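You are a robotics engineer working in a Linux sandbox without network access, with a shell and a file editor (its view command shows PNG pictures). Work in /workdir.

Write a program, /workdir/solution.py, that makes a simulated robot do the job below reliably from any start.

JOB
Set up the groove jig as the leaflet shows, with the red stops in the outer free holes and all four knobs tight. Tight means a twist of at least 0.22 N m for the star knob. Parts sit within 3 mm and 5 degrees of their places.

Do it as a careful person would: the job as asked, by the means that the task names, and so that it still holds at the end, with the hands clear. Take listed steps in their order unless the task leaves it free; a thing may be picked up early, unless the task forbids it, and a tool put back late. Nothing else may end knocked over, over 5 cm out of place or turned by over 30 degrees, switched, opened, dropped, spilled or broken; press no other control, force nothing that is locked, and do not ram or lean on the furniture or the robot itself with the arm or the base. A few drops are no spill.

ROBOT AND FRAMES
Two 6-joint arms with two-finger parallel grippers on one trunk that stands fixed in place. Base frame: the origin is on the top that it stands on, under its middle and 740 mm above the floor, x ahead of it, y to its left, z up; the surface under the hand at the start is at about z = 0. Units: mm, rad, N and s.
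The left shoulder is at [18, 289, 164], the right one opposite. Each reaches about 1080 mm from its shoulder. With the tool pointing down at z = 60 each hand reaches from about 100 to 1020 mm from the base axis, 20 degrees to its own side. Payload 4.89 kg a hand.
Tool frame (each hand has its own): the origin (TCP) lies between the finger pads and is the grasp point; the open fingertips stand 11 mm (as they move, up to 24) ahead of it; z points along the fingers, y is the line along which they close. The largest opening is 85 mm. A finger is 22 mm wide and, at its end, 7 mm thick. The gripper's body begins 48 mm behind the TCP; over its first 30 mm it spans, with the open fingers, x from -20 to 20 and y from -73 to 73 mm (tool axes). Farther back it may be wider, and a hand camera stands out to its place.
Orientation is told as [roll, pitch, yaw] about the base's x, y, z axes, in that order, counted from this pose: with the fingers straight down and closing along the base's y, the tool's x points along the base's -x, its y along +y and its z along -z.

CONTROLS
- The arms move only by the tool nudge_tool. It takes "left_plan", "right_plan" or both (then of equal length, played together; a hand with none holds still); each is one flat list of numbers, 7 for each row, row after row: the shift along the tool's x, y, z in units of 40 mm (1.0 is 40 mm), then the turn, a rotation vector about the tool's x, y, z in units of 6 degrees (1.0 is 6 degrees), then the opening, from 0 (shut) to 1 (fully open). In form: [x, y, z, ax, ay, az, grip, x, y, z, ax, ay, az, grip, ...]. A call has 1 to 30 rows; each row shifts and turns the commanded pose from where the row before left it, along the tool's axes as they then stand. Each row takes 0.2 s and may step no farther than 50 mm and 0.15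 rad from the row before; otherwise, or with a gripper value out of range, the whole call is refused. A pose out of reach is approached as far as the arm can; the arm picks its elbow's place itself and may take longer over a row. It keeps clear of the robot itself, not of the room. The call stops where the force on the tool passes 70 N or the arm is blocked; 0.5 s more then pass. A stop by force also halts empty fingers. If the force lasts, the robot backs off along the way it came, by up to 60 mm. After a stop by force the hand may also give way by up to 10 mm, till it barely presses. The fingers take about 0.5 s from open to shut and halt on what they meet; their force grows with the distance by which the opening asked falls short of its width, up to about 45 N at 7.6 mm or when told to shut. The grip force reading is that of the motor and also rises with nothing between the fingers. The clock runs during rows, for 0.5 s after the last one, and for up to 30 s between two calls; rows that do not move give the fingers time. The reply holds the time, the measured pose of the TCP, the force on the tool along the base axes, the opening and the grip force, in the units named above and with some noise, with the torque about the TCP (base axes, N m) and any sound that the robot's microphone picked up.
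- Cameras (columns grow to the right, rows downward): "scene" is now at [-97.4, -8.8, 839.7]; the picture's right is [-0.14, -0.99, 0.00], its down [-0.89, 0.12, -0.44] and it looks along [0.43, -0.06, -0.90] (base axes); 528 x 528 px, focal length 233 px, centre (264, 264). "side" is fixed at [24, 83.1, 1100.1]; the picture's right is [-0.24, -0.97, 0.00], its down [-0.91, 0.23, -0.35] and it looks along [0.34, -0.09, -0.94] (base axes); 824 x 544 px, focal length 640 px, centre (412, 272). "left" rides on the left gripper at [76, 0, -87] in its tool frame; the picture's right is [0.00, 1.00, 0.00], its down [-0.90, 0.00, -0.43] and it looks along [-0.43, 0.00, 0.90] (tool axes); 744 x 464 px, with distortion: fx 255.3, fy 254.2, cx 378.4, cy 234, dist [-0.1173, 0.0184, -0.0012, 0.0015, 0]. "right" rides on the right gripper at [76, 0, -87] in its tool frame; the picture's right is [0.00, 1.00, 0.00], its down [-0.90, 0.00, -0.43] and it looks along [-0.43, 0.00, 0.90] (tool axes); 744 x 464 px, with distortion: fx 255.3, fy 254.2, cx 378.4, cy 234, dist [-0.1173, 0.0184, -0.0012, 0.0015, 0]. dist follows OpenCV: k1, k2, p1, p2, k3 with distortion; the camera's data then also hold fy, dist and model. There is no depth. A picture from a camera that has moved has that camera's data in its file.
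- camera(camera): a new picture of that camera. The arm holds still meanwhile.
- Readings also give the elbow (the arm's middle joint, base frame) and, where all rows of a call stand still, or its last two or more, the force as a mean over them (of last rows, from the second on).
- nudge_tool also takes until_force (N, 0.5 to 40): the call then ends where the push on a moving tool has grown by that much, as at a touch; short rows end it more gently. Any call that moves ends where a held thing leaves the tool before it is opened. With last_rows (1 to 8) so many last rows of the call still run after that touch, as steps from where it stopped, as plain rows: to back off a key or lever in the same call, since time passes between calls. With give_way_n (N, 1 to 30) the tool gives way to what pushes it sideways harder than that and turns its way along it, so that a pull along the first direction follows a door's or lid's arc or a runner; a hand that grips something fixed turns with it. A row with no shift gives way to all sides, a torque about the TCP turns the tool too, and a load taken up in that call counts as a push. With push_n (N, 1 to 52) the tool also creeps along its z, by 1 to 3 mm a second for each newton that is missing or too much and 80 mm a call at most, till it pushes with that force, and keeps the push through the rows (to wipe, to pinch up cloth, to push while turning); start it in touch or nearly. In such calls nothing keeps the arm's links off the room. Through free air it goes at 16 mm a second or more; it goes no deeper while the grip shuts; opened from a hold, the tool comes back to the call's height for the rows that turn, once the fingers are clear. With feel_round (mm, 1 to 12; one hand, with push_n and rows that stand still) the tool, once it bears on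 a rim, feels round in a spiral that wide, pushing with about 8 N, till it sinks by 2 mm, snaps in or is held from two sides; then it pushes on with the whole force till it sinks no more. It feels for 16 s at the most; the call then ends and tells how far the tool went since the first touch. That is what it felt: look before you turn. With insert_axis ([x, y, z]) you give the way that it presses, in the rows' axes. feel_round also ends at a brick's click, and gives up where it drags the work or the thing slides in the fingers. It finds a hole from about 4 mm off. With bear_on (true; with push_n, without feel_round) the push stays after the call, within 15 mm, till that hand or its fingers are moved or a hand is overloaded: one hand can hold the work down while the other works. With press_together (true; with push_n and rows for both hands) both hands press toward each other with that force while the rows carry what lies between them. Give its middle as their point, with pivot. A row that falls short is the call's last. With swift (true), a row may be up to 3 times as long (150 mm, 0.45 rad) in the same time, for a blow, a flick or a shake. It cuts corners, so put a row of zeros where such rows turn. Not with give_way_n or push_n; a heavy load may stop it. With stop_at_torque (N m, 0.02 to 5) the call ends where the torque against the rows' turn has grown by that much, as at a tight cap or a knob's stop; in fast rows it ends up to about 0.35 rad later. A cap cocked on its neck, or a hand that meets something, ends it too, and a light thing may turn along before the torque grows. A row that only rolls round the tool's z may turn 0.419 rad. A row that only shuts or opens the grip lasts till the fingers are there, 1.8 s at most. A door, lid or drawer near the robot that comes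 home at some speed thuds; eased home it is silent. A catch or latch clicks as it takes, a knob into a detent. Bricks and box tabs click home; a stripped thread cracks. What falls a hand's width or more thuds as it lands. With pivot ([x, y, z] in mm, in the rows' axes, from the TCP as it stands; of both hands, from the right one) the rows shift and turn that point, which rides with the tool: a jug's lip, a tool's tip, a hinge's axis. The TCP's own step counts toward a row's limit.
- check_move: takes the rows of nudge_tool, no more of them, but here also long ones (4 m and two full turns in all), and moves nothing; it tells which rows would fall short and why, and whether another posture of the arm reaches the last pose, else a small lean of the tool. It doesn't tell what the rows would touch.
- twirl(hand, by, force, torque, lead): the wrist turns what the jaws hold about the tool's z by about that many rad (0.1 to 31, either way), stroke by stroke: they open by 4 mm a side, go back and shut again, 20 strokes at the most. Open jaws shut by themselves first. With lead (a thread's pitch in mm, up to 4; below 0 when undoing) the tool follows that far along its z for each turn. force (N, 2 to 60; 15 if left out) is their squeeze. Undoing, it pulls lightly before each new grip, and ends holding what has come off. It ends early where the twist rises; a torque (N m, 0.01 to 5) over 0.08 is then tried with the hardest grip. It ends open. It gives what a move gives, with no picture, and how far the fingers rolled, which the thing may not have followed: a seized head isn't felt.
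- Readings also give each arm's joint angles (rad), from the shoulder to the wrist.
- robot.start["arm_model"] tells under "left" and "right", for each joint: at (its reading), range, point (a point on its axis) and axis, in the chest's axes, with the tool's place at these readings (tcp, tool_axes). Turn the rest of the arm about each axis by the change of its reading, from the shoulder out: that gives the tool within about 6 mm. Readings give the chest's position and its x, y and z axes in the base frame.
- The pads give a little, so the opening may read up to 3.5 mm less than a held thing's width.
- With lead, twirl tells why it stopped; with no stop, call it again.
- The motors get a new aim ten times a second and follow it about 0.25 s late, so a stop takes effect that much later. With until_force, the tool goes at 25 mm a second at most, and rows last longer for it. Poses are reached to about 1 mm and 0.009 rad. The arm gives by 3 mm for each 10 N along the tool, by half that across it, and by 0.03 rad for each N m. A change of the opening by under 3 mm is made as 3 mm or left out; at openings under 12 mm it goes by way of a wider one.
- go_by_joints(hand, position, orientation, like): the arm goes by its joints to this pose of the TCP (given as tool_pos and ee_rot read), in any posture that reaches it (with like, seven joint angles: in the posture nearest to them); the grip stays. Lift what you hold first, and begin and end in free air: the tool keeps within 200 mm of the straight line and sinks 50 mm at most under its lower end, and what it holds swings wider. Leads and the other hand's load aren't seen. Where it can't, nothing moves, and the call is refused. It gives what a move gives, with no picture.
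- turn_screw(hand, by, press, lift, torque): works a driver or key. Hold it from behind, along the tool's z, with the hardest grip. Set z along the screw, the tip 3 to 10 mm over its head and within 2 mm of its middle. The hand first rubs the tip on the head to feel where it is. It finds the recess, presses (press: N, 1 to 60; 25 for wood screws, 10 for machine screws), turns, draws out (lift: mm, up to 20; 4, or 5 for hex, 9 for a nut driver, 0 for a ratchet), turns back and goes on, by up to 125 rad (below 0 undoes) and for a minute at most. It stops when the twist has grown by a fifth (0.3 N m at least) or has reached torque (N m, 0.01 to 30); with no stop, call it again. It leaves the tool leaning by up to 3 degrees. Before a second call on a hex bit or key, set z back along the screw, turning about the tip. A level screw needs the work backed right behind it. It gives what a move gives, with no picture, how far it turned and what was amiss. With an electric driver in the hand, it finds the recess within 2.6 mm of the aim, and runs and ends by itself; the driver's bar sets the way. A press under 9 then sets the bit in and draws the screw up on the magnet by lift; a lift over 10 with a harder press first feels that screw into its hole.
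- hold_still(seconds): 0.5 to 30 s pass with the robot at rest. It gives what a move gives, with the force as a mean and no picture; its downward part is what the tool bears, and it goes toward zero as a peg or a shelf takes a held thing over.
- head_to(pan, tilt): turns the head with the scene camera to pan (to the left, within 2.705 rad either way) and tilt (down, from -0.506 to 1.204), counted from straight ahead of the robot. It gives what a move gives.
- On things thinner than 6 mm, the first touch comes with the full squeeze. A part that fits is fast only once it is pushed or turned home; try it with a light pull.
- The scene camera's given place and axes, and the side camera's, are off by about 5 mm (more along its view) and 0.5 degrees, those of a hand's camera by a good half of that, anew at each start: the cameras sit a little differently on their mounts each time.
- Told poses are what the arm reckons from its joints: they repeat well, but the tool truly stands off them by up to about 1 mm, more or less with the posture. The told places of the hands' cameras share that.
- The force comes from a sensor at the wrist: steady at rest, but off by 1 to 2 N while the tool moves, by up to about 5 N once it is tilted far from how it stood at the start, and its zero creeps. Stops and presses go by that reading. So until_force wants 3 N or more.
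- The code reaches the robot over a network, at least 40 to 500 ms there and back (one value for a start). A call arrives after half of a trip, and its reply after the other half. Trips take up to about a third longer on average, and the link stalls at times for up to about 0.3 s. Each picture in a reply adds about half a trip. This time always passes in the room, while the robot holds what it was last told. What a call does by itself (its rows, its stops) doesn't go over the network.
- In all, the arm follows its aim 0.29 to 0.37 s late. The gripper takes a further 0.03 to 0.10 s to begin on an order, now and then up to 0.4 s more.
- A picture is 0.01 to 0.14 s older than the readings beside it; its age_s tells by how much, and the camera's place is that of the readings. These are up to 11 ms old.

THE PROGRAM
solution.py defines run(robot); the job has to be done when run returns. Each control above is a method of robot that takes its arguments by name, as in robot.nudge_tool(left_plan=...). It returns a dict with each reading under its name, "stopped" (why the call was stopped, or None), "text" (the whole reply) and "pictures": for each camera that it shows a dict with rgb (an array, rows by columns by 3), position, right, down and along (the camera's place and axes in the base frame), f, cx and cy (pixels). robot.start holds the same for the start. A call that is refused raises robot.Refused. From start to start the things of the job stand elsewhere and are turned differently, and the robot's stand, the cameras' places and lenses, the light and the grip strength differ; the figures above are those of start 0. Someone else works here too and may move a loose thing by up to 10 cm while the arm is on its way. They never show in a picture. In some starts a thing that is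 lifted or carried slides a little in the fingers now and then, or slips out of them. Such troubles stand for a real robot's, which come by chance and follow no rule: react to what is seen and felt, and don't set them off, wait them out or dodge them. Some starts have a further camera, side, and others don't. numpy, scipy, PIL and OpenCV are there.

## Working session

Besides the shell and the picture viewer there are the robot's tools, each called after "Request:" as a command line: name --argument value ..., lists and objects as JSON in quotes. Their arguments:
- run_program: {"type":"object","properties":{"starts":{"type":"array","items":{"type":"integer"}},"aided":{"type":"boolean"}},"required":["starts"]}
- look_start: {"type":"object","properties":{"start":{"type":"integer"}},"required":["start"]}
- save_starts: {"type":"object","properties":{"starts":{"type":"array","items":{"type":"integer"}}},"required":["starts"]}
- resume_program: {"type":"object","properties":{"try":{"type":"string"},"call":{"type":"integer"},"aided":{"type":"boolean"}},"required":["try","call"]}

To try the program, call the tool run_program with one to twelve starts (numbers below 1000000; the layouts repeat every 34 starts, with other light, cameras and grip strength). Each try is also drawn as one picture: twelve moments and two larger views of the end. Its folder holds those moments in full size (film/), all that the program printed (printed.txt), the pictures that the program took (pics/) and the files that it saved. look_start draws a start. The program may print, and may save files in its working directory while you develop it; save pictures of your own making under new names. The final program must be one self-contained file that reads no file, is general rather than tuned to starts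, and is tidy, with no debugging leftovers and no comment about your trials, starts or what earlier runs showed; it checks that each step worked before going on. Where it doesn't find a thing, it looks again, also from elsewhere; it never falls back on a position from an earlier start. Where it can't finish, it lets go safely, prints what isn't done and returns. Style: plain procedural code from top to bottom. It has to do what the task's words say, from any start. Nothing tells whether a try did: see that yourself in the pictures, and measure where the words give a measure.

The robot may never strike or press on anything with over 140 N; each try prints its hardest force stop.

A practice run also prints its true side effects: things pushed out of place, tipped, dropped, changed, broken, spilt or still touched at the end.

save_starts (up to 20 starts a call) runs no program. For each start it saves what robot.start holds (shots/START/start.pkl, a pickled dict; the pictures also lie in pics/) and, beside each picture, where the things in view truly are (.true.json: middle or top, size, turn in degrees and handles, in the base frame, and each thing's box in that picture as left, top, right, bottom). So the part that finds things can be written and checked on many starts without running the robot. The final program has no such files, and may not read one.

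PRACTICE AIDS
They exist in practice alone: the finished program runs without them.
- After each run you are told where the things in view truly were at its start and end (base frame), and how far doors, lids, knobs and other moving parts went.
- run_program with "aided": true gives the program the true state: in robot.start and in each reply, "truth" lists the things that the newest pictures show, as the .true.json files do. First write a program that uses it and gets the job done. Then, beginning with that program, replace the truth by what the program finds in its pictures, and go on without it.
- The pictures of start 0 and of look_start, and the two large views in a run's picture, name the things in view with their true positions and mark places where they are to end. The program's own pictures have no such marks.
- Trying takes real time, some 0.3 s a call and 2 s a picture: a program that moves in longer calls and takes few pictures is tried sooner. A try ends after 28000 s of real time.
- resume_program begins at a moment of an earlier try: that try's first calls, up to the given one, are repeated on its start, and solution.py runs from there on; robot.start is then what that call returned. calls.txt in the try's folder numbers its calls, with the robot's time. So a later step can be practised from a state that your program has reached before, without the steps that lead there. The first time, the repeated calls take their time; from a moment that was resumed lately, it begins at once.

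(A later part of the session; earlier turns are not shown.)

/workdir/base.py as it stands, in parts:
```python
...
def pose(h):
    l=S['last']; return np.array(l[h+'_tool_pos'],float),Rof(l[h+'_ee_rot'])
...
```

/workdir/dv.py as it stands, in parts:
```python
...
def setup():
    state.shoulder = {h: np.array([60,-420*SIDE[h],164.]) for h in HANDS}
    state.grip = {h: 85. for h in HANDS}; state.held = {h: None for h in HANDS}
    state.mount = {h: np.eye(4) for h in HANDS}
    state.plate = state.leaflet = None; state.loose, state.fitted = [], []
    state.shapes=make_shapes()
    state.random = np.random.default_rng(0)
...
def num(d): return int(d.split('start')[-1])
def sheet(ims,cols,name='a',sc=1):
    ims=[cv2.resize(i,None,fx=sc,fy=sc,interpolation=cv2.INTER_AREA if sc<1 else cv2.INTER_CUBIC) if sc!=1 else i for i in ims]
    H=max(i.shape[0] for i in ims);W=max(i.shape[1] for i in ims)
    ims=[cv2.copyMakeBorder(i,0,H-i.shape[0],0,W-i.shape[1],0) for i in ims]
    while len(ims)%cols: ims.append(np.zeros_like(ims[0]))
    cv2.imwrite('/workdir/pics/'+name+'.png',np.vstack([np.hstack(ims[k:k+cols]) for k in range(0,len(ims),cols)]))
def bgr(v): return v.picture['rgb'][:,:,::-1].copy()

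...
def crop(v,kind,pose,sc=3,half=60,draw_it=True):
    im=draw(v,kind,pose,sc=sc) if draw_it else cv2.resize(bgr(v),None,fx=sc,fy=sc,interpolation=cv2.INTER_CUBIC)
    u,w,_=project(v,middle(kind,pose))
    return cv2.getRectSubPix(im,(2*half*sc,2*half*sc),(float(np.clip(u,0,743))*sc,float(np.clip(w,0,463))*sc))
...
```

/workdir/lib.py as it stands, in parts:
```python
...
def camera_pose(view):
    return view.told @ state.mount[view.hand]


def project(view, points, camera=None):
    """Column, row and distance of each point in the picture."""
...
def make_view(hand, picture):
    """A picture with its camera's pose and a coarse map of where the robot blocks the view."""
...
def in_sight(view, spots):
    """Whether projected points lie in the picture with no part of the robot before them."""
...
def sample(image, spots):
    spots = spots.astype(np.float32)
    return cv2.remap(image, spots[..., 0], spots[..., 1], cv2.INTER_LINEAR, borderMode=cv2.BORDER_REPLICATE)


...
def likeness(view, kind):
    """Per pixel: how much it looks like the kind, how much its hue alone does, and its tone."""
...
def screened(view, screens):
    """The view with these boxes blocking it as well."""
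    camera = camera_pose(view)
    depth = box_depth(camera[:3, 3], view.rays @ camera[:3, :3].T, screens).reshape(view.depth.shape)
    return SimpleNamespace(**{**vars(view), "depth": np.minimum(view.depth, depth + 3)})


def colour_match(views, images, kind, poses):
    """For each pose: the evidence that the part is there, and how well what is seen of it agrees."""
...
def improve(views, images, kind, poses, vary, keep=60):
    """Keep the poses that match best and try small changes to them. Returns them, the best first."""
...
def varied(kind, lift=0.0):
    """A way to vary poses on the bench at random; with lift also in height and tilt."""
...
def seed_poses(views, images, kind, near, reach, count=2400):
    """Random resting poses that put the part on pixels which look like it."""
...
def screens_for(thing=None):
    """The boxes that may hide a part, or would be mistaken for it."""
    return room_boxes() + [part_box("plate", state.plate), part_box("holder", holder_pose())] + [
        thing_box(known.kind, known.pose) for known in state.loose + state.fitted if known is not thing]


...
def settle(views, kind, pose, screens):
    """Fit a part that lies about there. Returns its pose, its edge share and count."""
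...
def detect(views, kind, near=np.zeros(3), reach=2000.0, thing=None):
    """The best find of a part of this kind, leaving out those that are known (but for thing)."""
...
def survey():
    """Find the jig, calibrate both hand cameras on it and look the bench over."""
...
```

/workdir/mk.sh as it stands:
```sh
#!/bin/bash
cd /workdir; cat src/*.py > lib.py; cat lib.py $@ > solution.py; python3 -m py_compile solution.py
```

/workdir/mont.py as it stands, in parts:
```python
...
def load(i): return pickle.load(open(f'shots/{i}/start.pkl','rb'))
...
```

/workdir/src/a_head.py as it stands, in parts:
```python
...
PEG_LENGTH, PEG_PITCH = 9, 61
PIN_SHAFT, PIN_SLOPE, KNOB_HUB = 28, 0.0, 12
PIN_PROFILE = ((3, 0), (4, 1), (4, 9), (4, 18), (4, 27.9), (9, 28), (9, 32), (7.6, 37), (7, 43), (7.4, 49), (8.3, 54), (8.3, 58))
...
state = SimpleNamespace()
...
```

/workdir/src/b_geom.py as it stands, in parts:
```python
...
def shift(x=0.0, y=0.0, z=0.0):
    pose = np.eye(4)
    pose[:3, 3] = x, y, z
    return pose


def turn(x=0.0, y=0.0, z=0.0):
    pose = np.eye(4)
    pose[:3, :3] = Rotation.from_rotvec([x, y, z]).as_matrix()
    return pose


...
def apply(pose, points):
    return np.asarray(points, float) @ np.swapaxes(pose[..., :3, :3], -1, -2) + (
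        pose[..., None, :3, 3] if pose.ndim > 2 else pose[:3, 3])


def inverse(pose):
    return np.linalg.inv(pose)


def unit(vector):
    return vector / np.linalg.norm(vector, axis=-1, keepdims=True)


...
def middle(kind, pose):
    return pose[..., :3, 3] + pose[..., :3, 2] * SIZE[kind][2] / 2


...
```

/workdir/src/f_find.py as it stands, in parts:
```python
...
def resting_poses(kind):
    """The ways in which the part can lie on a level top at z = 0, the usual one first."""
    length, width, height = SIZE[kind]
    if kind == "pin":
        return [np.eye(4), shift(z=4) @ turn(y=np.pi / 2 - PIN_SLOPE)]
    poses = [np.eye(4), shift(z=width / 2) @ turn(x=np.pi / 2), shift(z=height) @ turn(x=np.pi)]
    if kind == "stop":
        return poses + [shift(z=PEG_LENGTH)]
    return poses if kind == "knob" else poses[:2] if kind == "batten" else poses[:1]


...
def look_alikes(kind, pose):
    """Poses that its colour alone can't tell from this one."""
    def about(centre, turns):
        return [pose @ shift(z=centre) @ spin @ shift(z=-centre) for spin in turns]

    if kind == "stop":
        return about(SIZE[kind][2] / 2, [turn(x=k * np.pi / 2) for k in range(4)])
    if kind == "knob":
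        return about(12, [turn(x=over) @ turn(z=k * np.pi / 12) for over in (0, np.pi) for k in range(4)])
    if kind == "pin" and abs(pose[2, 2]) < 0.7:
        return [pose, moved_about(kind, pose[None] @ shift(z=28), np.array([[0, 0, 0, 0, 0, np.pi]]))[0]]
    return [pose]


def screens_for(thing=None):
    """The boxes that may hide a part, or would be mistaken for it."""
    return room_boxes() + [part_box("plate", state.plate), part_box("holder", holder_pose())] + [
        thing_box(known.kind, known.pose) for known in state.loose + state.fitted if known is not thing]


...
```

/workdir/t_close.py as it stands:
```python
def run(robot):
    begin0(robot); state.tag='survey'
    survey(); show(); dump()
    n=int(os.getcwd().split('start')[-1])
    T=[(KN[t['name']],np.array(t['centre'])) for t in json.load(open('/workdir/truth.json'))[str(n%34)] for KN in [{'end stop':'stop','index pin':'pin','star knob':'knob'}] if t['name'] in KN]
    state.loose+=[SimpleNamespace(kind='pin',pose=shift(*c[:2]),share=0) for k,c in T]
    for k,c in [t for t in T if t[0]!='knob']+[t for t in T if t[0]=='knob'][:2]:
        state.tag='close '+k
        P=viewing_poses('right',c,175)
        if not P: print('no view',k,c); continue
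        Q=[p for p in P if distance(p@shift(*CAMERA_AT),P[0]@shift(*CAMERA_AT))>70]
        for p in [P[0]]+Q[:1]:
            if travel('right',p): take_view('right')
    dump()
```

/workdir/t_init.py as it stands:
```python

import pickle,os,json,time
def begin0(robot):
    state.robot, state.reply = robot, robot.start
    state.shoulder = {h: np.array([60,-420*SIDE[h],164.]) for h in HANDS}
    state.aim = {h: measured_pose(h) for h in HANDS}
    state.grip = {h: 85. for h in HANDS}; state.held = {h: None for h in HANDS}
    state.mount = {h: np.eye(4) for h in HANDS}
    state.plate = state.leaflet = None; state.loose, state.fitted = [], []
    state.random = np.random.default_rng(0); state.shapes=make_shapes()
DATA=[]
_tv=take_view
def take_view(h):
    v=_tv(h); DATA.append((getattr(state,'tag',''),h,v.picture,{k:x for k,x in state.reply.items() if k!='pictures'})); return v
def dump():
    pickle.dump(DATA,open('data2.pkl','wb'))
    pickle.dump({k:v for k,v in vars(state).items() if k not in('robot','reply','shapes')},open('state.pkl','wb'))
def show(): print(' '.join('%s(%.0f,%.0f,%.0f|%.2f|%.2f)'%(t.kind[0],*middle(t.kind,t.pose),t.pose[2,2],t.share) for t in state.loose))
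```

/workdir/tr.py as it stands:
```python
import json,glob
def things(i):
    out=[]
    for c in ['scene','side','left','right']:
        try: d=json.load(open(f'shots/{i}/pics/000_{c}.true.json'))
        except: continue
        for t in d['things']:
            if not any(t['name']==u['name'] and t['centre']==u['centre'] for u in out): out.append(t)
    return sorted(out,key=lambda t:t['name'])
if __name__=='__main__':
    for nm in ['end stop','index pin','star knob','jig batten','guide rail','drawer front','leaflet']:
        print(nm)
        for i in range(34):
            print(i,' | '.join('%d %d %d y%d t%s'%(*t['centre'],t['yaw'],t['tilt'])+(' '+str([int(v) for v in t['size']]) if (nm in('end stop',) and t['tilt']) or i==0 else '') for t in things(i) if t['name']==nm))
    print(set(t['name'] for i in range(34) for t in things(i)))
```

Request:
run_program --starts '[36,38,76,49,90,62]'

```text
start 36: the program ran to its end; ended at 132 s after 89 calls; force stops 0; side effects: none; picture: runs/011_start36/film.png
truly, at the start (base frame, mm): drawer front middle [365.0, 508.0, 9.0], turned -1.0 degrees; jig batten middle [217.0, -157.0, 10.0], turned -94.0 degrees; guide rail middle [300.0, 298.0, 5.0], turned -5.0 degrees; end stop middle [470.0, 150.0, 9.0], turned -134.0 degrees; index pin middle [187.0, -344.0, 9.0], turned 102.0 degrees; jig batten middle [272.0, -235.0, 10.0], turned -92.0 degrees; guide rail middle [401.0, 390.0, 5.0], turned -2.0 degrees; end stop middle [463.0, -179.0, 26.0], turned -73.0 degrees; index pin middle [352.0, -375.0, 29.0], turned 150.0 degrees; star knob middle [272.0, -330.0, 12.0], turned -178.0 degrees; star knob middle [300.0, -398.0, 12.0], turned 63.0 degrees; star knob middle [392.0,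 -487.0, 12.0], turned -156.0 degrees; star knob middle [204.0, -447.0, 12.0], turned -135.0 degrees; leaflet middle [583.0, 74.0, 133.0], turned -90.0 degrees
truly, at the end (base frame, mm): drawer front middle [365.0, 508.0, 9.0], turned -1.0 degrees; jig batten middle [217.0, -157.0, 10.0], turned -94.0 degrees; guide rail middle [300.0, 298.0, 5.0], turned -5.0 degrees; end stop middle [470.0, 150.0, 9.0], turned -134.0 degrees; index pin middle [187.0, -344.0, 9.0], turned 102.0 degrees; jig batten middle [272.0, -235.0, 10.0], turned -92.0 degrees; guide rail middle [401.0, 390.0, 5.0], turned -2.0 degrees; end stop middle [463.0, -179.0, 26.0], turned -73.0 degrees; index pin middle [352.0, -375.0, 29.0], turned 150.0 degrees; star knob middle [244.0, -286.0, 12.0], turned -178.0 degrees; star knob middle [300.0, -398.0, 12.0], turned 63.0 degrees; star knob middle [392.0, -487.0, 12.0], turned -156.0 degrees; star knob middle [204.0, -447.0, 12.0], turned -135.0 degrees
b(273,-235,9|1.00|0.90) b(218,-157,10|1.00|0.90) f(366,508,9|1.00|0.90) p(187,-343,4|-0.00|0.59) p(353,-375,29|1.00|0.80) r(402,390,5|1.00|0.89) r(301,298,6|1.00|0.97) k(274,-330,12|1.00|0.83) k(302,-398,12|1.00|0.84) k(394,-487,12|1.00|0.81) k(206,-447,12|1.00|0.86) s(464,-178,30|1.00|0.84) s(476,150,10|1.00|0.77)

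start 38: the program ran to its end; ended at 128 s after 90 calls; force stops 0; side effects: none; picture: runs/011_start38/film.png
truly, at the start (base frame, mm): drawer front middle [278.0, 338.0, 9.0], turned -12.0 degrees; jig batten middle [321.0, -309.0, 10.0], turned 80.0 degrees; guide rail middle [332.0, 159.0, 5.0], turned 0.0 degrees; end stop middle [520.0, -235.0, 13.0], turned 179.0 degrees; index pin middle [342.0, -519.0, 29.0], turned -53.0 degrees; jig batten middle [275.0, -590.0, 10.0], turned 93.0 degrees; guide rail middle [412.0, 234.0, 5.0], turned -5.0 degrees; end stop middle [546.0, -386.0, 26.0], turned -90.0 degrees; index pin middle [412.0, -381.0, 29.0], turned -52.0 degrees; star knob middle [317.0, -455.0, 12.0], turned 50.0 degrees; star knob middle [385.0, -453.0, 12.0], turned -60.0 degrees; star knob middle [688.0, -531.0, 12.0], turned -138.0 degrees; star knob middle [489.0, -618.0, 12.0], turned -1.0 degrees; leaflet middle [629.0, -76.0, 133.0], turned -90.0 degrees
truly, at the end (base frame, mm): drawer front middle [278.0, 338.0, 9.0], turned -12.0 degrees; jig batten middle [321.0, -309.0, 10.0], turned 80.0 degrees; guide rail middle [332.0, 159.0, 5.0], turned 0.0 degrees; end stop middle [520.0, -235.0, 13.0], turned 179.0 degrees; index pin middle [342.0, -519.0, 29.0], turned -53.0 degrees; jig batten middle [275.0, -590.0, 10.0], turned 93.0 degrees; guide rail middle [412.0, 234.0, 5.0], turned -5.0 degrees; end stop middle [546.0, -386.0, 26.0], turned -90.0 degrees; index pin middle [412.0, -381.0, 29.0], turned -52.0 degrees; star knob middle [317.0, -455.0, 12.0], turned 50.0 degrees; star knob middle [385.0, -453.0, 12.0], turned -60.0 degrees; star knob middle [688.0, -531.0, 12.0], turned -138.0 degrees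; star knob middle [489.0, -618.0, 12.0], turned -1.0 degrees
b(321,-310,9|1.00|0.92) b(275,-590,10|1.00|0.89) f(278,338,9|1.00|0.92) p(412,-381,29|1.00|0.94) p(343,-519,29|1.00|0.80) r(331,159,5|1.00|0.99) r(411,234,5|1.00|0.98) k(318,-455,12|1.00|0.80) k(385,-454,12|1.00|0.72) k(688,-531,12|1.00|0.90) k(490,-618,12|1.00|0.87) s(546,-386,30|1.00|0.85) s(519,-245,8|1.00|0.70)

start 76: the program ran to its end; ended at 164 s after 91 calls; force stops 0; side effects: none; picture: runs/011_start76/film.png
truly, at the start (base frame, mm): drawer front middle [375.0, 405.0, 9.0], turned -81.0 degrees; jig batten middle [164.0, -238.0, 10.0], turned -107.0 degrees; guide rail middle [318.0, 139.0, 5.0], turned 7.0 degrees; end stop middle [546.0, -336.0, 26.0], turned -90.0 degrees; index pin middle [294.0, -539.0, 29.0], turned -101.0 degrees; jig batten middle [342.0, -364.0, 10.0], turned 100.0 degrees; guide rail middle [471.0, 229.0, 5.0], turned -2.0 degrees; end stop middle [490.0, -538.0, 13.0], turned -155.0 degrees; index pin middle [700.0, -355.0, 29.0], turned 29.0 degrees; star knob middle [203.0, -599.0, 12.0], turned 99.0 degrees; star knob middle [238.0, -475.0, 12.0], turned -125.0 degrees; star knob middle [401.0, -627.0, 12.0], turned 13.0 degrees; star knob middle [339.0, -449.0, 12.0], turned -2.0 degrees; leaflet middle [628.0, -57.0, 133.0], turned -89.0 degrees
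truly, at the end (base frame, mm): drawer front middle [375.0, 405.0, 9.0], turned -81.0 degrees; jig batten middle [164.0, -238.0, 10.0], turned -107.0 degrees; guide rail middle [318.0, 139.0, 5.0], turned 7.0 degrees; end stop middle [546.0, -336.0, 26.0], turned -90.0 degrees; index pin middle [294.0, -539.0, 29.0], turned -101.0 degrees; jig batten middle [342.0, -364.0, 10.0], turned 100.0 degrees; guide rail middle [471.0, 229.0, 5.0], turned -2.0 degrees; end stop middle [490.0, -538.0, 13.0], turned -155.0 degrees; index pin middle [700.0, -355.0, 29.0], turned 29.0 degrees; star knob middle [203.0, -599.0, 12.0], turned 99.0 degrees; star knob middle [238.0, -475.0, 12.0], turned -125.0 degrees; star knob middle [401.0, -627.0, 12.0], turned 13.0 degrees; star knob middle [339.0, -449.0, 12.0], turned -2.0 degrees
b(341,-364,10|1.00|0.91) b(164,-239,10|1.00|0.91) f(374,404,9|1.00|0.84) p(294,-539,29|1.00|0.84) p(700,-356,29|1.00|0.90) r(318,139,5|1.00|0.95) r(471,228,5|1.00|0.97) k(339,-450,12|1.00|0.78) k(400,-627,12|1.00|0.85) k(238,-476,12|1.00|0.72) k(202,-600,12|1.00|0.80) s(489,-538,17|1.00|0.86) s(546,-336,30|1.00|0.92)

start 49: the program ran to its end; ended at 130 s after 86 calls; force stops 0; side effects: none; picture: runs/011_start49/film.png
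truly, at the start (base frame, mm): drawer front middle [374.0, 508.0, 9.0], turned 166.0 degrees; jig batten middle [491.0, -347.0, 10.0], turned -84.0 degrees; guide rail middle [299.0, 332.0, 5.0], turned 1.0 degrees; end stop middle [496.0, -186.0, 26.0], turned -90.0 degrees; index pin middle [436.0, -28.0, 27.0], turned -93.0 degrees; jig batten middle [307.0, -151.0, 10.0], turned -98.0 degrees; guide rail middle [336.0, 388.0, 5.0], turned 0.0 degrees; end stop middle [496.0, -236.0, 26.0], turned -90.0 degrees; index pin middle [237.0, -315.0, 29.0], turned 160.0 degrees; star knob middle [101.0, -278.0, 12.0], turned 12.0 degrees; star knob middle [316.0, -319.0, 12.0], turned 11.0 degrees; star knob middle [279.0, -487.0, 12.0], turned -16.0 degrees; star knob middle [397.0, -434.0, 12.0], turned -20.0 degrees; leaflet middle [583.0, 74.0, 133.0], turned -90.0 degrees
truly, at the end (base frame, mm): drawer front middle [374.0, 508.0, 9.0], turned 166.0 degrees; jig batten middle [491.0, -347.0, 10.0], turned -84.0 degrees; guide rail middle [299.0, 332.0, 5.0], turned 1.0 degrees; end stop middle [496.0, -186.0, 26.0], turned -90.0 degrees; index pin middle [436.0, -28.0, 27.0], turned -93.0 degrees; jig batten middle [307.0, -151.0, 10.0], turned -98.0 degrees; guide rail middle [336.0, 388.0, 5.0], turned 0.0 degrees; end stop middle [496.0, -236.0, 26.0], turned -90.0 degrees; index pin middle [237.0, -315.0, 29.0], turned 160.0 degrees; star knob middle [101.0, -278.0, 12.0], turned 12.0 degrees; star knob middle [316.0, -319.0, 12.0], turned 11.0 degrees; star knob middle [279.0, -487.0, 12.0], turned -16.0 degrees; star knob middle [397.0, -434.0, 12.0], turned -20.0 degrees
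b(491,-348,10|1.00|0.90) b(307,-152,11|1.00|0.95) f(374,508,9|1.00|0.86) p(237,-315,29|1.00|0.86) p(436,-29,29|-0.04|0.59) r(336,388,5|1.00|0.86) r(298,331,5|1.00|0.94) k(315,-320,12|1.00|0.77) k(101,-279,13|1.00|0.68) k(279,-488,12|1.00|0.76) k(396,-434,12|1.00|0.72) s(496,-236,30|1.00|0.83) s(496,-186,30|1.00|0.86)

start 90: the program ran to its end; ended at 143 s after 89 calls; force stops 0; side effects: none; picture: runs/011_start90/film.png
truly, at the start (base frame, mm): drawer front middle [298.0, 453.0, 9.0], turned -9.0 degrees; jig batten middle [286.0, -219.0, 10.0], turned -94.0 degrees; guide rail middle [431.0, 272.0, 5.0], turned -180.0 degrees; end stop middle [427.0, -187.0, 9.0], turned 89.0 degrees; index pin middle [449.0, -209.0, 29.0], turned 7.0 degrees; jig batten middle [266.0, -311.0, 10.0], turned -85.0 degrees; guide rail middle [376.0, 348.0, 5.0], turned -2.0 degrees; end stop middle [546.0, -286.0, 26.0], turned -90.0 degrees; index pin middle [409.0, -308.0, 29.0], turned 36.0 degrees; star knob middle [384.0, -424.0, 12.0], turned -50.0 degrees; star knob middle [470.0, -450.0, 12.0], turned 134.0 degrees; star knob middle [234.0, -463.0, 12.0], turned 34.0 degrees; star knob middle [449.0, -516.0, 12.0], turned 134.0 degrees; leaflet middle [633.0, 24.0, 133.0], turned -90.0 degrees
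truly, at the end (base frame, mm): drawer front middle [298.0, 453.0, 9.0], turned -9.0 degrees; jig batten middle [286.0, -219.0, 10.0], turned -94.0 degrees; guide rail middle [431.0, 272.0, 5.0], turned -180.0 degrees; end stop middle [427.0, -187.0, 9.0], turned 89.0 degrees; index pin middle [449.0, -209.0, 29.0], turned 7.0 degrees; jig batten middle [266.0, -311.0, 10.0], turned -85.0 degrees; guide rail middle [376.0, 348.0, 5.0], turned -2.0 degrees; end stop middle [546.0, -286.0, 26.0], turned -90.0 degrees; index pin middle [409.0, -308.0, 29.0], turned 36.0 degrees; star knob middle [384.0, -424.0, 12.0], turned -50.0 degrees; star knob middle [470.0, -450.0, 12.0], turned 134.0 degrees; star knob middle [234.0, -463.0, 12.0], turned 34.0 degrees; star knob middle [449.0, -516.0, 12.0], turned 134.0 degrees
b(286,-218,10|1.00|0.92) b(265,-310,9|1.00|0.89) f(298,453,9|1.00|0.83) p(409,-308,29|1.00|0.90) p(448,-208,29|1.00|0.80) r(376,348,7|1.00|0.82) r(430,273,7|1.00|0.92) k(383,-424,12|1.00|0.83) k(449,-516,12|1.00|0.79) k(470,-451,11|0.97|0.71) k(233,-463,12|1.00|0.80) s(546,-285,29|1.00|0.80) s(427,-191,9|0.00|0.78)

start 62: the program ran to its end; ended at 143 s after 84 calls; force stops 0; side effects: none; picture: runs/011_start62/film.png
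truly, at the start (base frame, mm): drawer front middle [416.0, 397.0, 9.0], turned 10.0 degrees; jig batten middle [126.0, -170.0, 10.0], turned 143.0 degrees; guide rail middle [275.0, 176.0, 5.0], turned 5.0 degrees; end stop middle [496.0, -286.0, 26.0], turned -90.0 degrees; index pin middle [439.0, -198.0, 27.0], turned 44.0 degrees; jig batten middle [260.0, -315.0, 10.0], turned -95.0 degrees; guide rail middle [264.0, 291.0, 5.0], turned 2.0 degrees; end stop middle [496.0, -336.0, 26.0], turned -90.0 degrees; star knob middle [302.0, -405.0, 12.0], turned -34.0 degrees; star knob middle [633.0, -416.0, 12.0], turned -120.0 degrees; star knob middle [216.0, -378.0, 12.0], turned -91.0 degrees; star knob middle [243.0, -572.0, 12.0], turned -30.0 degrees; leaflet middle [575.0, 15.0, 133.0], turned -89.0 degrees
truly, at the end (base frame, mm): drawer front middle [416.0, 397.0, 9.0], turned 10.0 degrees; jig batten middle [126.0, -170.0, 10.0], turned 143.0 degrees; guide rail middle [275.0, 176.0, 5.0], turned 5.0 degrees; end stop middle [496.0, -286.0, 26.0], turned -90.0 degrees; index pin middle [439.0, -198.0, 27.0], turned 44.0 degrees; jig batten middle [260.0, -315.0, 10.0], turned -95.0 degrees; guide rail middle [264.0, 291.0, 5.0], turned 2.0 degrees; end stop middle [496.0, -336.0, 26.0], turned -90.0 degrees; star knob middle [302.0, -405.0, 12.0], turned -34.0 degrees; star knob middle [633.0, -416.0, 12.0], turned -120.0 degrees; star knob middle [216.0, -378.0, 12.0], turned -91.0 degrees; star knob middle [243.0, -572.0, 12.0], turned -30.0 degrees; leaflet middle [575.0, 15.0, 133.0], turned -89.0 degrees
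b(261,-316,9|1.00|0.92) b(126,-171,9|1.00|0.90) f(416,396,9|1.00|0.81) p(440,-200,22|0.00|0.59) p(68,-318,29|1.00|0.85) r(275,174,5|1.00|0.88) r(264,290,5|1.00|0.85) k(303,-406,12|1.00|0.77) k(243,-574,12|1.00|0.76) k(633,-417,12|1.00|0.82) k(217,-377,17|0.97|0.61) s(496,-337,30|1.00|0.97) s(496,-287,30|1.00|0.86)
```

```bash
cd /workdir && cat >> dv.py <<'E'
def load2(d):
    setup(); vars(state).update(pickle.load(open(d+'/state.pkl','rb'))); out=[]
    for tag,h,pic,rep in pickle.load(open(d+'/data2.pkl','rb')):
        state.reply=rep; v=make_view(h,pic); v.tag=tag; v.reply=rep; out.append(v)
    return out
def sets2(run='011'): return sorted(glob.glob('/workdir/runs/%s_start*'%run),key=num)
E
sed -i 's/return \[np.eye(4), shift(z=4) @ turn(y=np.pi \/ 2 - PIN_SLOPE)\]/return [np.eye(4), shift(z=width \/ 2) @ turn(y=np.pi \/ 2)]/' src/f_find.py
sed -i 's/PIN_SHAFT, PIN_SLOPE, KNOB_HUB = 28, 0.0, 12/PIN_SHAFT, KNOB_HUB = 28, 12/' src/a_head.py; ./mk.sh t_init.py t_close.py
cat > c7.py <<'E'
from dv import *
ims={'knob':[],'pin':[],'stop':[]}
for d in sets2():
    V=load2(d); L=[t for t in state.loose if t.share]
    for t in L:
        if t.kind not in ims: continue
        c=middle(t.kind,t.pose)
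        for v in V:
            s=project(v,c)
            if v.tag.startswith('close') and in_sight(v,s) and s[2]<230 and 60<s[0]<680 and 50<s[1]<410:
                e=camera_pose(v)[:3,3]-c
                im=crop(v,t.kind,t.pose,*((4,40) if t.kind!='stop' else (2,120)),False); im=(255*(im/255.)**.8).astype(np.uint8); cv2.putText(im,'%d %d %d'%(num(d),s[2],np.degrees(np.arccos(e[2]/s[2]))),(3,18),0,.6,(0,255,255),1); ims[t.kind].append((e[2]/s[2]-(abs(t.pose[2,2])<.5),im))
for k in ims: ims[k].sort(key=lambda a:a[0]); print(len(ims[k]))
sheet([i for _,i in ims['knob'][:3]+ims['knob'][-2:]+ims['pin'][:10:2]+ims['pin'][9:14]],5)
sheet([i for _,i in ims['stop'][::2][:8]],4,'b',.8)
E
python3 c7.py
```

```text
65
49
43
```

View /workdir/pics/a.png

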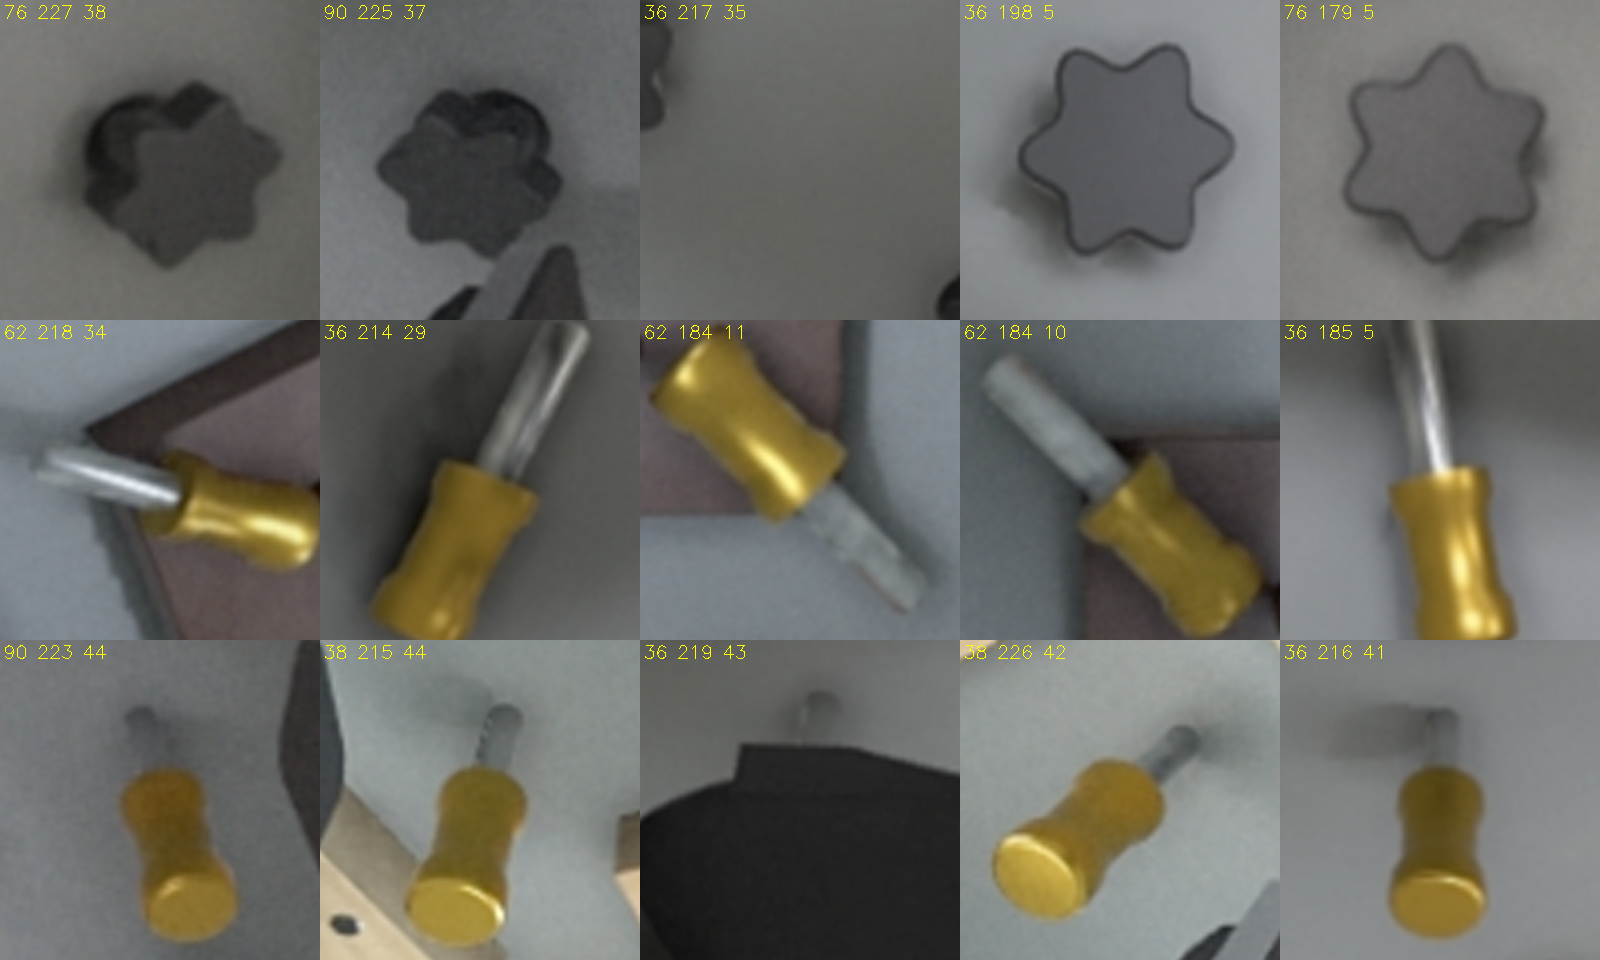

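View /workdir/pics/b.png

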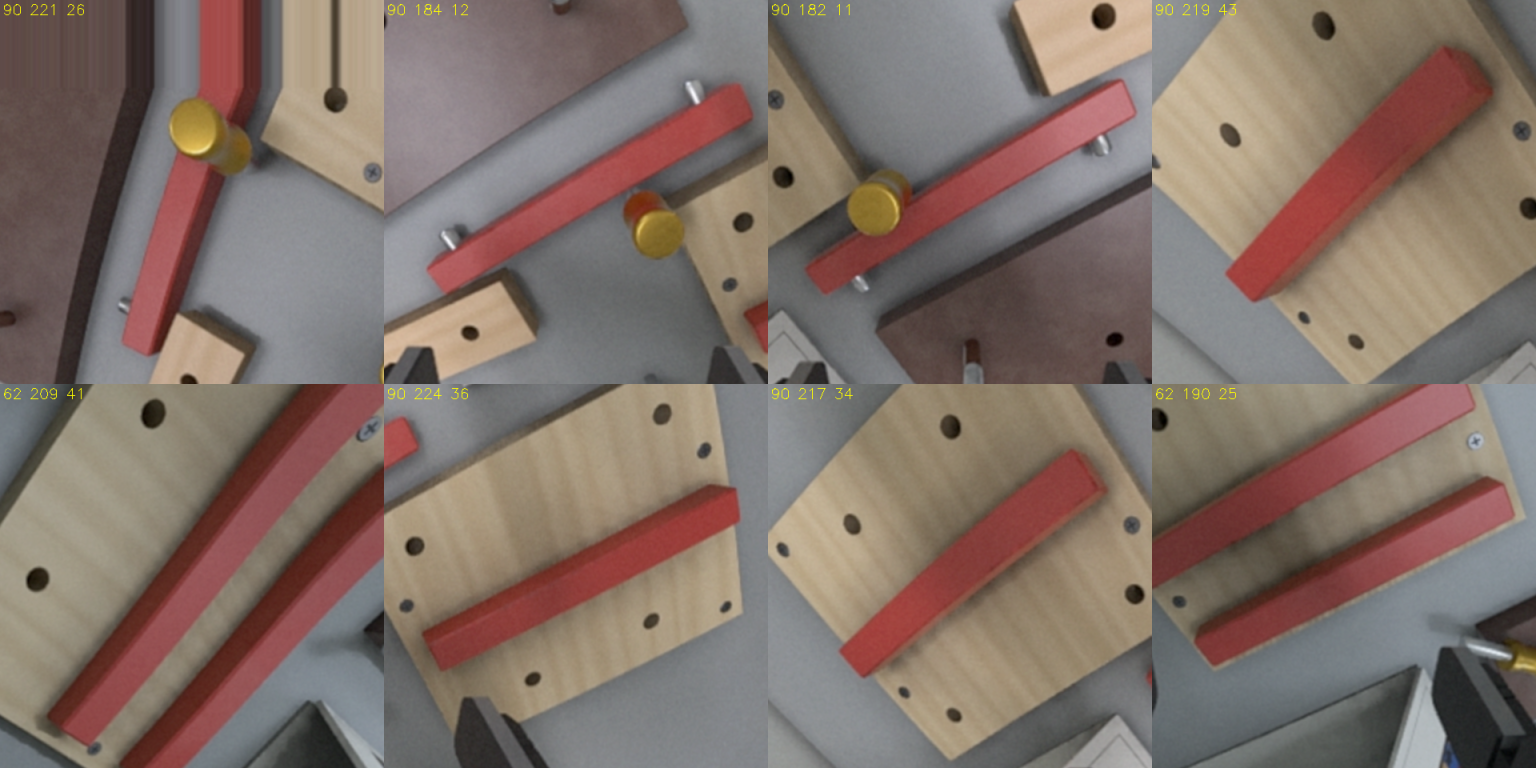

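```bash
cd /workdir && cat > c8.py <<'E'
from dv import *
ims=[]; sil=[]
def rect(v,F,lo,hi,cell=.125):
    x,y=np.meshgrid(np.arange(lo[0],hi[0],cell),np.arange(lo[1],hi[1],cell))
    im=sample(bgr(v),project(v,apply(F,np.stack([x,y,0*x],-1))))
    for g in np.arange(-60,70,5):
        c=int((g-lo[0])/cell); r=int((g-lo[1])/cell); col=(0,255,0) if g==0 else (255,255,255)
        if 0<=c<im.shape[1]: im[::4,c]=col
        if 0<=r<im.shape[0]: im[r,::4]=col
    return im
for d in sets2():
    V=load2(d); state.loose=[t for t in state.loose if t.share]; C=[v for v in V if v.tag.startswith('close')]
    for t in state.loose:
        c=middle(t.kind,t.pose); vs=[v for v in C if in_sight(v,project(v,c)) and project(v,c)[2]<260]
        if not vs: continue
        if t.kind=='pin' and abs(t.pose[2,2])<.5:
            u=detect(vs,'pin',c,50,t); P=u.pose; print(num(d),u.share,middle('pin',P).round(1),P[2,2])
            v=min(vs,key=lambda v:project(v,c)[2]); e=unit(camera_pose(v)[:3,3]-c); x=unit(np.cross(P[:3,2],e))
            F=P.copy(); F[:3,:3]=np.c_[x,P[:3,2],np.cross(x,P[:3,2])]; ims.append(rect(v,F,(-15,-4),(15,63)))
        if t.kind=='knob':
            u=detect(vs,'knob',c,30,t)
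            if u is None: continue
            for v in vs:
                e=unit(camera_pose(v)[:3,3]-c)
                if e[2]>.985 and len(sil)<2: sil.append(rect(v,u.pose@shift(z=24),(-22,-22),(22,22)))
v=V[-1]; m=cv2.resize((v.depth<1e4).astype(np.uint8),(744,464),interpolation=0); im=bgr(v); im=(255*(im/255.)**.6).astype(np.uint8)
cv2.drawContours(im,cv2.findContours(m,1,1)[0],-1,(0,255,0))
cv2.imwrite('pics/a.png',np.hstack([cv2.copyMakeBorder(i,0,710-i.shape[0],0,0,0) for i in ims+[np.vstack(sil),im]]))
E
python3 c8.py
```

```text
36 0.80420506 [ 188.3 -343.7    8.9] 9.402732161041451e-13Traceback (most recent call last):
  File "/workdir/c8.py", line 17, in <module>
    u=detect(vs,'pin',c,50,t); P=u.pose; print(num(d),u.share,middle('pin',P).round(1),P[2,2])
                                 ^^^^^^
AttributeError: 'NoneType' object has no attribute 'pose'
```

View /workdir/pics/a.png

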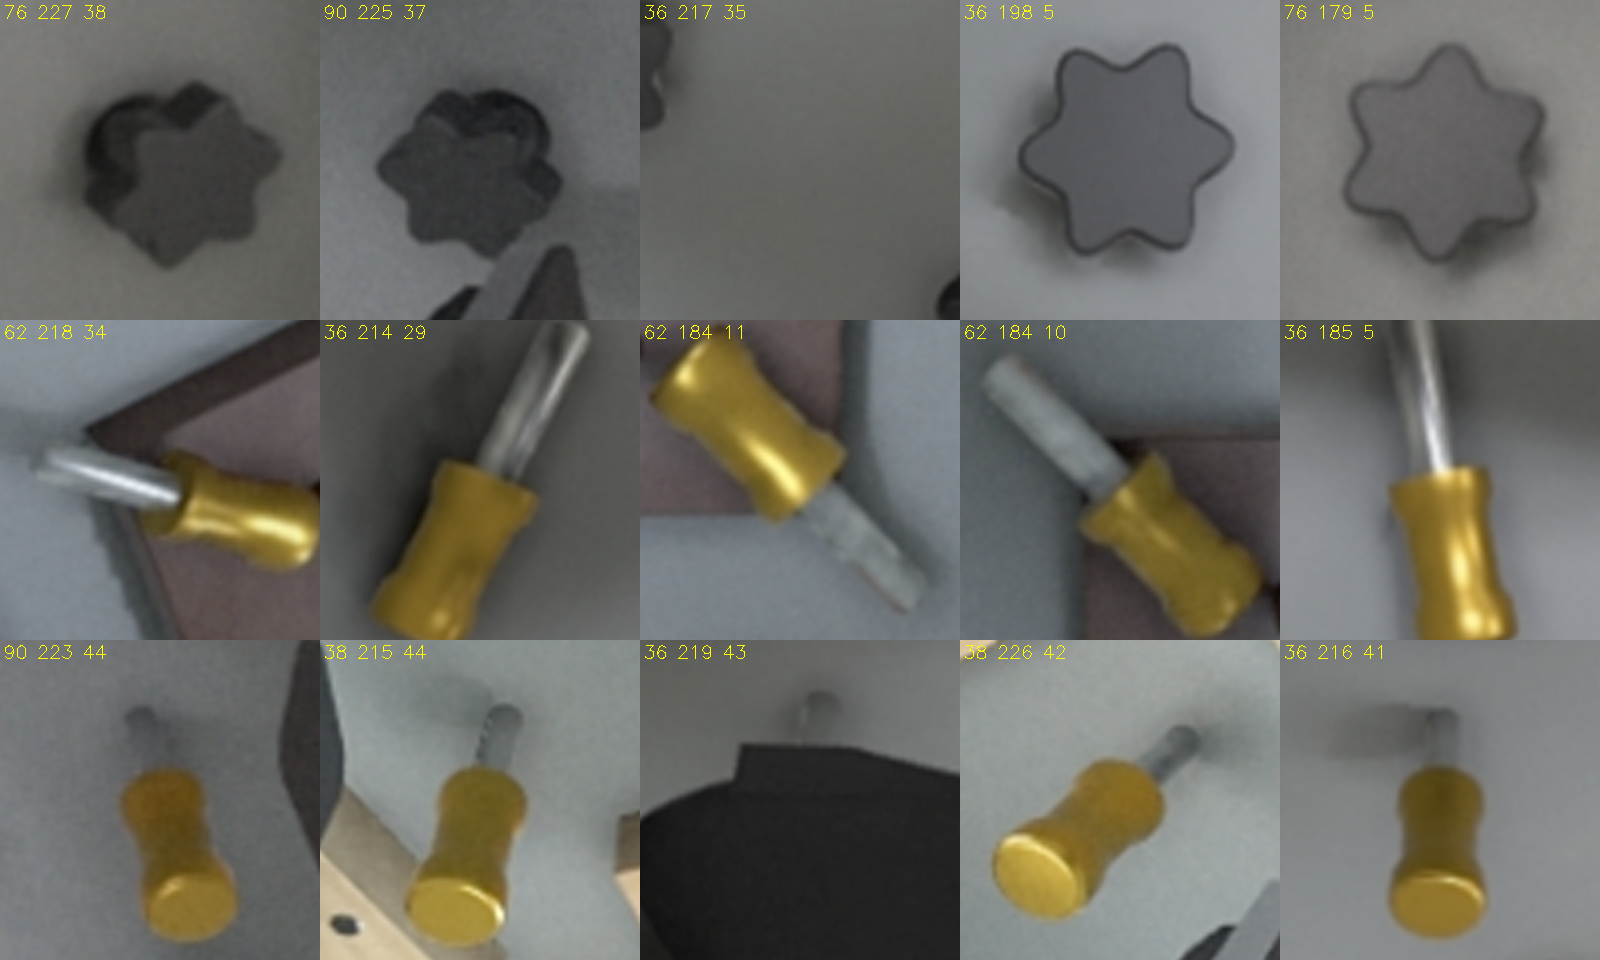

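```bash
cd /workdir
cat > c9.py <<'E'
from dv import *
for d in sets2():
    V=load2(d); state.loose=[t for t in state.loose if t.share]; C=[v for v in V if v.tag.startswith('close')]
    for t in state.loose:
        c=middle(t.kind,t.pose); vs=[v for v in C if in_sight(v,project(v,c)) and project(v,c)[2]<260]
        if t.kind=='pin' and abs(t.pose[2,2])<.5:
            scr=screens_for(t); bl=[screened(v,scr) for v in vs]; ims=[likeness(v,'pin') for v in vs]
            for a in range(4):
                P=seed_poses(bl,ims,'pin',c,50); P=improve(bl,ims,'pin',P,varied('pin',3.*(a%2)))
                e,q=colour_match(bl,ims,'pin',P[:1]); p,sh,n=settle(vs,'pin',P[0],scr)
                print(num(d),len(vs),middle('pin',P[0]).round(),P[0][:3,2].round(2),e.round(2),q.round(2),middle('pin',p).round(1),p[:3,2].round(2),round(sh,2),n)
E
python3 c9.py
```

```text
36 6 [ 188. -341.    9.] [ 1.   -0.01  0.  ] [6.08] [0.99] [ 188.3 -343.5    8.9] [0.98 0.18 0.  ] 0.7 214
36 6 [ 216. -341.   10.] [-1.   -0.03  0.05] [6.08] [0.99] [ 188.3 -343.7    8.9] [0.98 0.19 0.  ] 0.8 232
36 6 [ 188. -340.    9.] [ 1.   -0.03  0.  ] [6.08] [0.99] [ 188.1 -342.2    9. ] [ 1.    0.09 -0.  ] 0.51 149
36 6 [ 188. -342.   10.] [ 1.   -0.01 -0.05] [6.08] [0.99] [ 188.2 -342.6    9. ] [0.99 0.11 0.  ] 0.54 165
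49 3 [434. -32.  27.] [-0.95  0.3   0.  ] [2.71] [0.97] [436.2 -31.4  27. ] [-0.98  0.2  -0.  ] 0.42 55
49 3 [434. -32.  29.] [-0.99  0.17  0.02] [2.94] [0.97] [436.2 -31.6  27. ] [-0.98  0.2  -0.  ] 0.41 55
49 3 [435. -31.  27.] [-0.96  0.26  0.  ] [2.73] [0.98] [408.3 -27.3  27. ] [ 1.   -0.02  0.  ] 0.42 57
49 3 [436. -32.  29.] [-1.    0.03 -0.02] [2.98] [0.97] [436.9 -31.2  29.4] [-0.99  0.11 -0.02] 0.48 60
62 6 [ 438. -199.   27.] [-0.75  0.66  0.  ] [4.87] [0.94] [ 439.8 -199.5   27. ] [-0.69  0.72 -0.  ] 0.66 216
62 6 [ 438. -199.   30.] [-0.73  0.69  0.03] [5.68] [0.97] [ 439.8 -199.5   27. ] [-0.69  0.72 -0.  ] 0.66 216
62 6 [ 439. -196.   27.] [-0.82  0.57  0.  ] [4.88] [0.94] [ 419.5 -181.2   27. ] [ 0.75 -0.66 -0.  ] 0.37 119
62 6 [ 437. -200.   30.] [-0.69  0.72 -0.03] [5.73] [0.97] [ 439.8 -199.6   27. ] [-0.7   0.72 -0.  ] 0.67 219
```

```bash
cd /workdir && python3 - <<'E'
p='/workdir/src/f_find.py'; s=open(p).read()
old=s[s.index('    if kind == "pin" and abs(pose[2, 2]) < 0.7:'):s.index('def screens_for')]
new='''    if kind == "pin" and abs(pose[2, 2]) < 0.7:
        head = shift(*apply(pose, (0, 0, 43)))
        return [head @ turn(z=end + aside) @ inverse(head) @ pose
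                for end in (0, np.pi) for aside in np.linspace(-0.3, 0.3, 5)]
    return [pose]


'''
s=s.replace(old,new); open(p,'w').write(s)
E
./mk.sh t_init.py t_close.py; python3 c8.py
```

```text
36 0.80841696 [ 188.3 -343.6    8.9] 7.786390096040791e-13Traceback (most recent call last):
  File "/workdir/c8.py", line 17, in <module>
    u=detect(vs,'pin',c,50,t); P=u.pose; print(num(d),u.share,middle('pin',P).round(1),P[2,2])
                                 ^^^^^^
AttributeError: 'NoneType' object has no attribute 'pose'
```

```bash
cd /workdir && python3 - <<'E'
s=open('c8.py').read()
s=s.replace("u=detect(vs,'pin',c,50,t); P=u.pose; print(num(d),u.share,middle('pin',P).round(1),P[2,2])","P,sh,_=settle(vs,'pin',t.pose,screens_for(t)); print(num(d),sh,middle('pin',P).round(1),P[2,2])")
open('c8.py','w').write(s)
E
python3 c8.py && echo done
```

```text
36 0.806751 [ 188.3 -343.6    8.9] 3.4649523885738235e-13
49 0.5310031 [436.  -28.1  27. ] 1.7403577773759014e-12
62 0.6595517 [ 439.7 -199.5   26.9] -1.3049866931716099e-11
done
```

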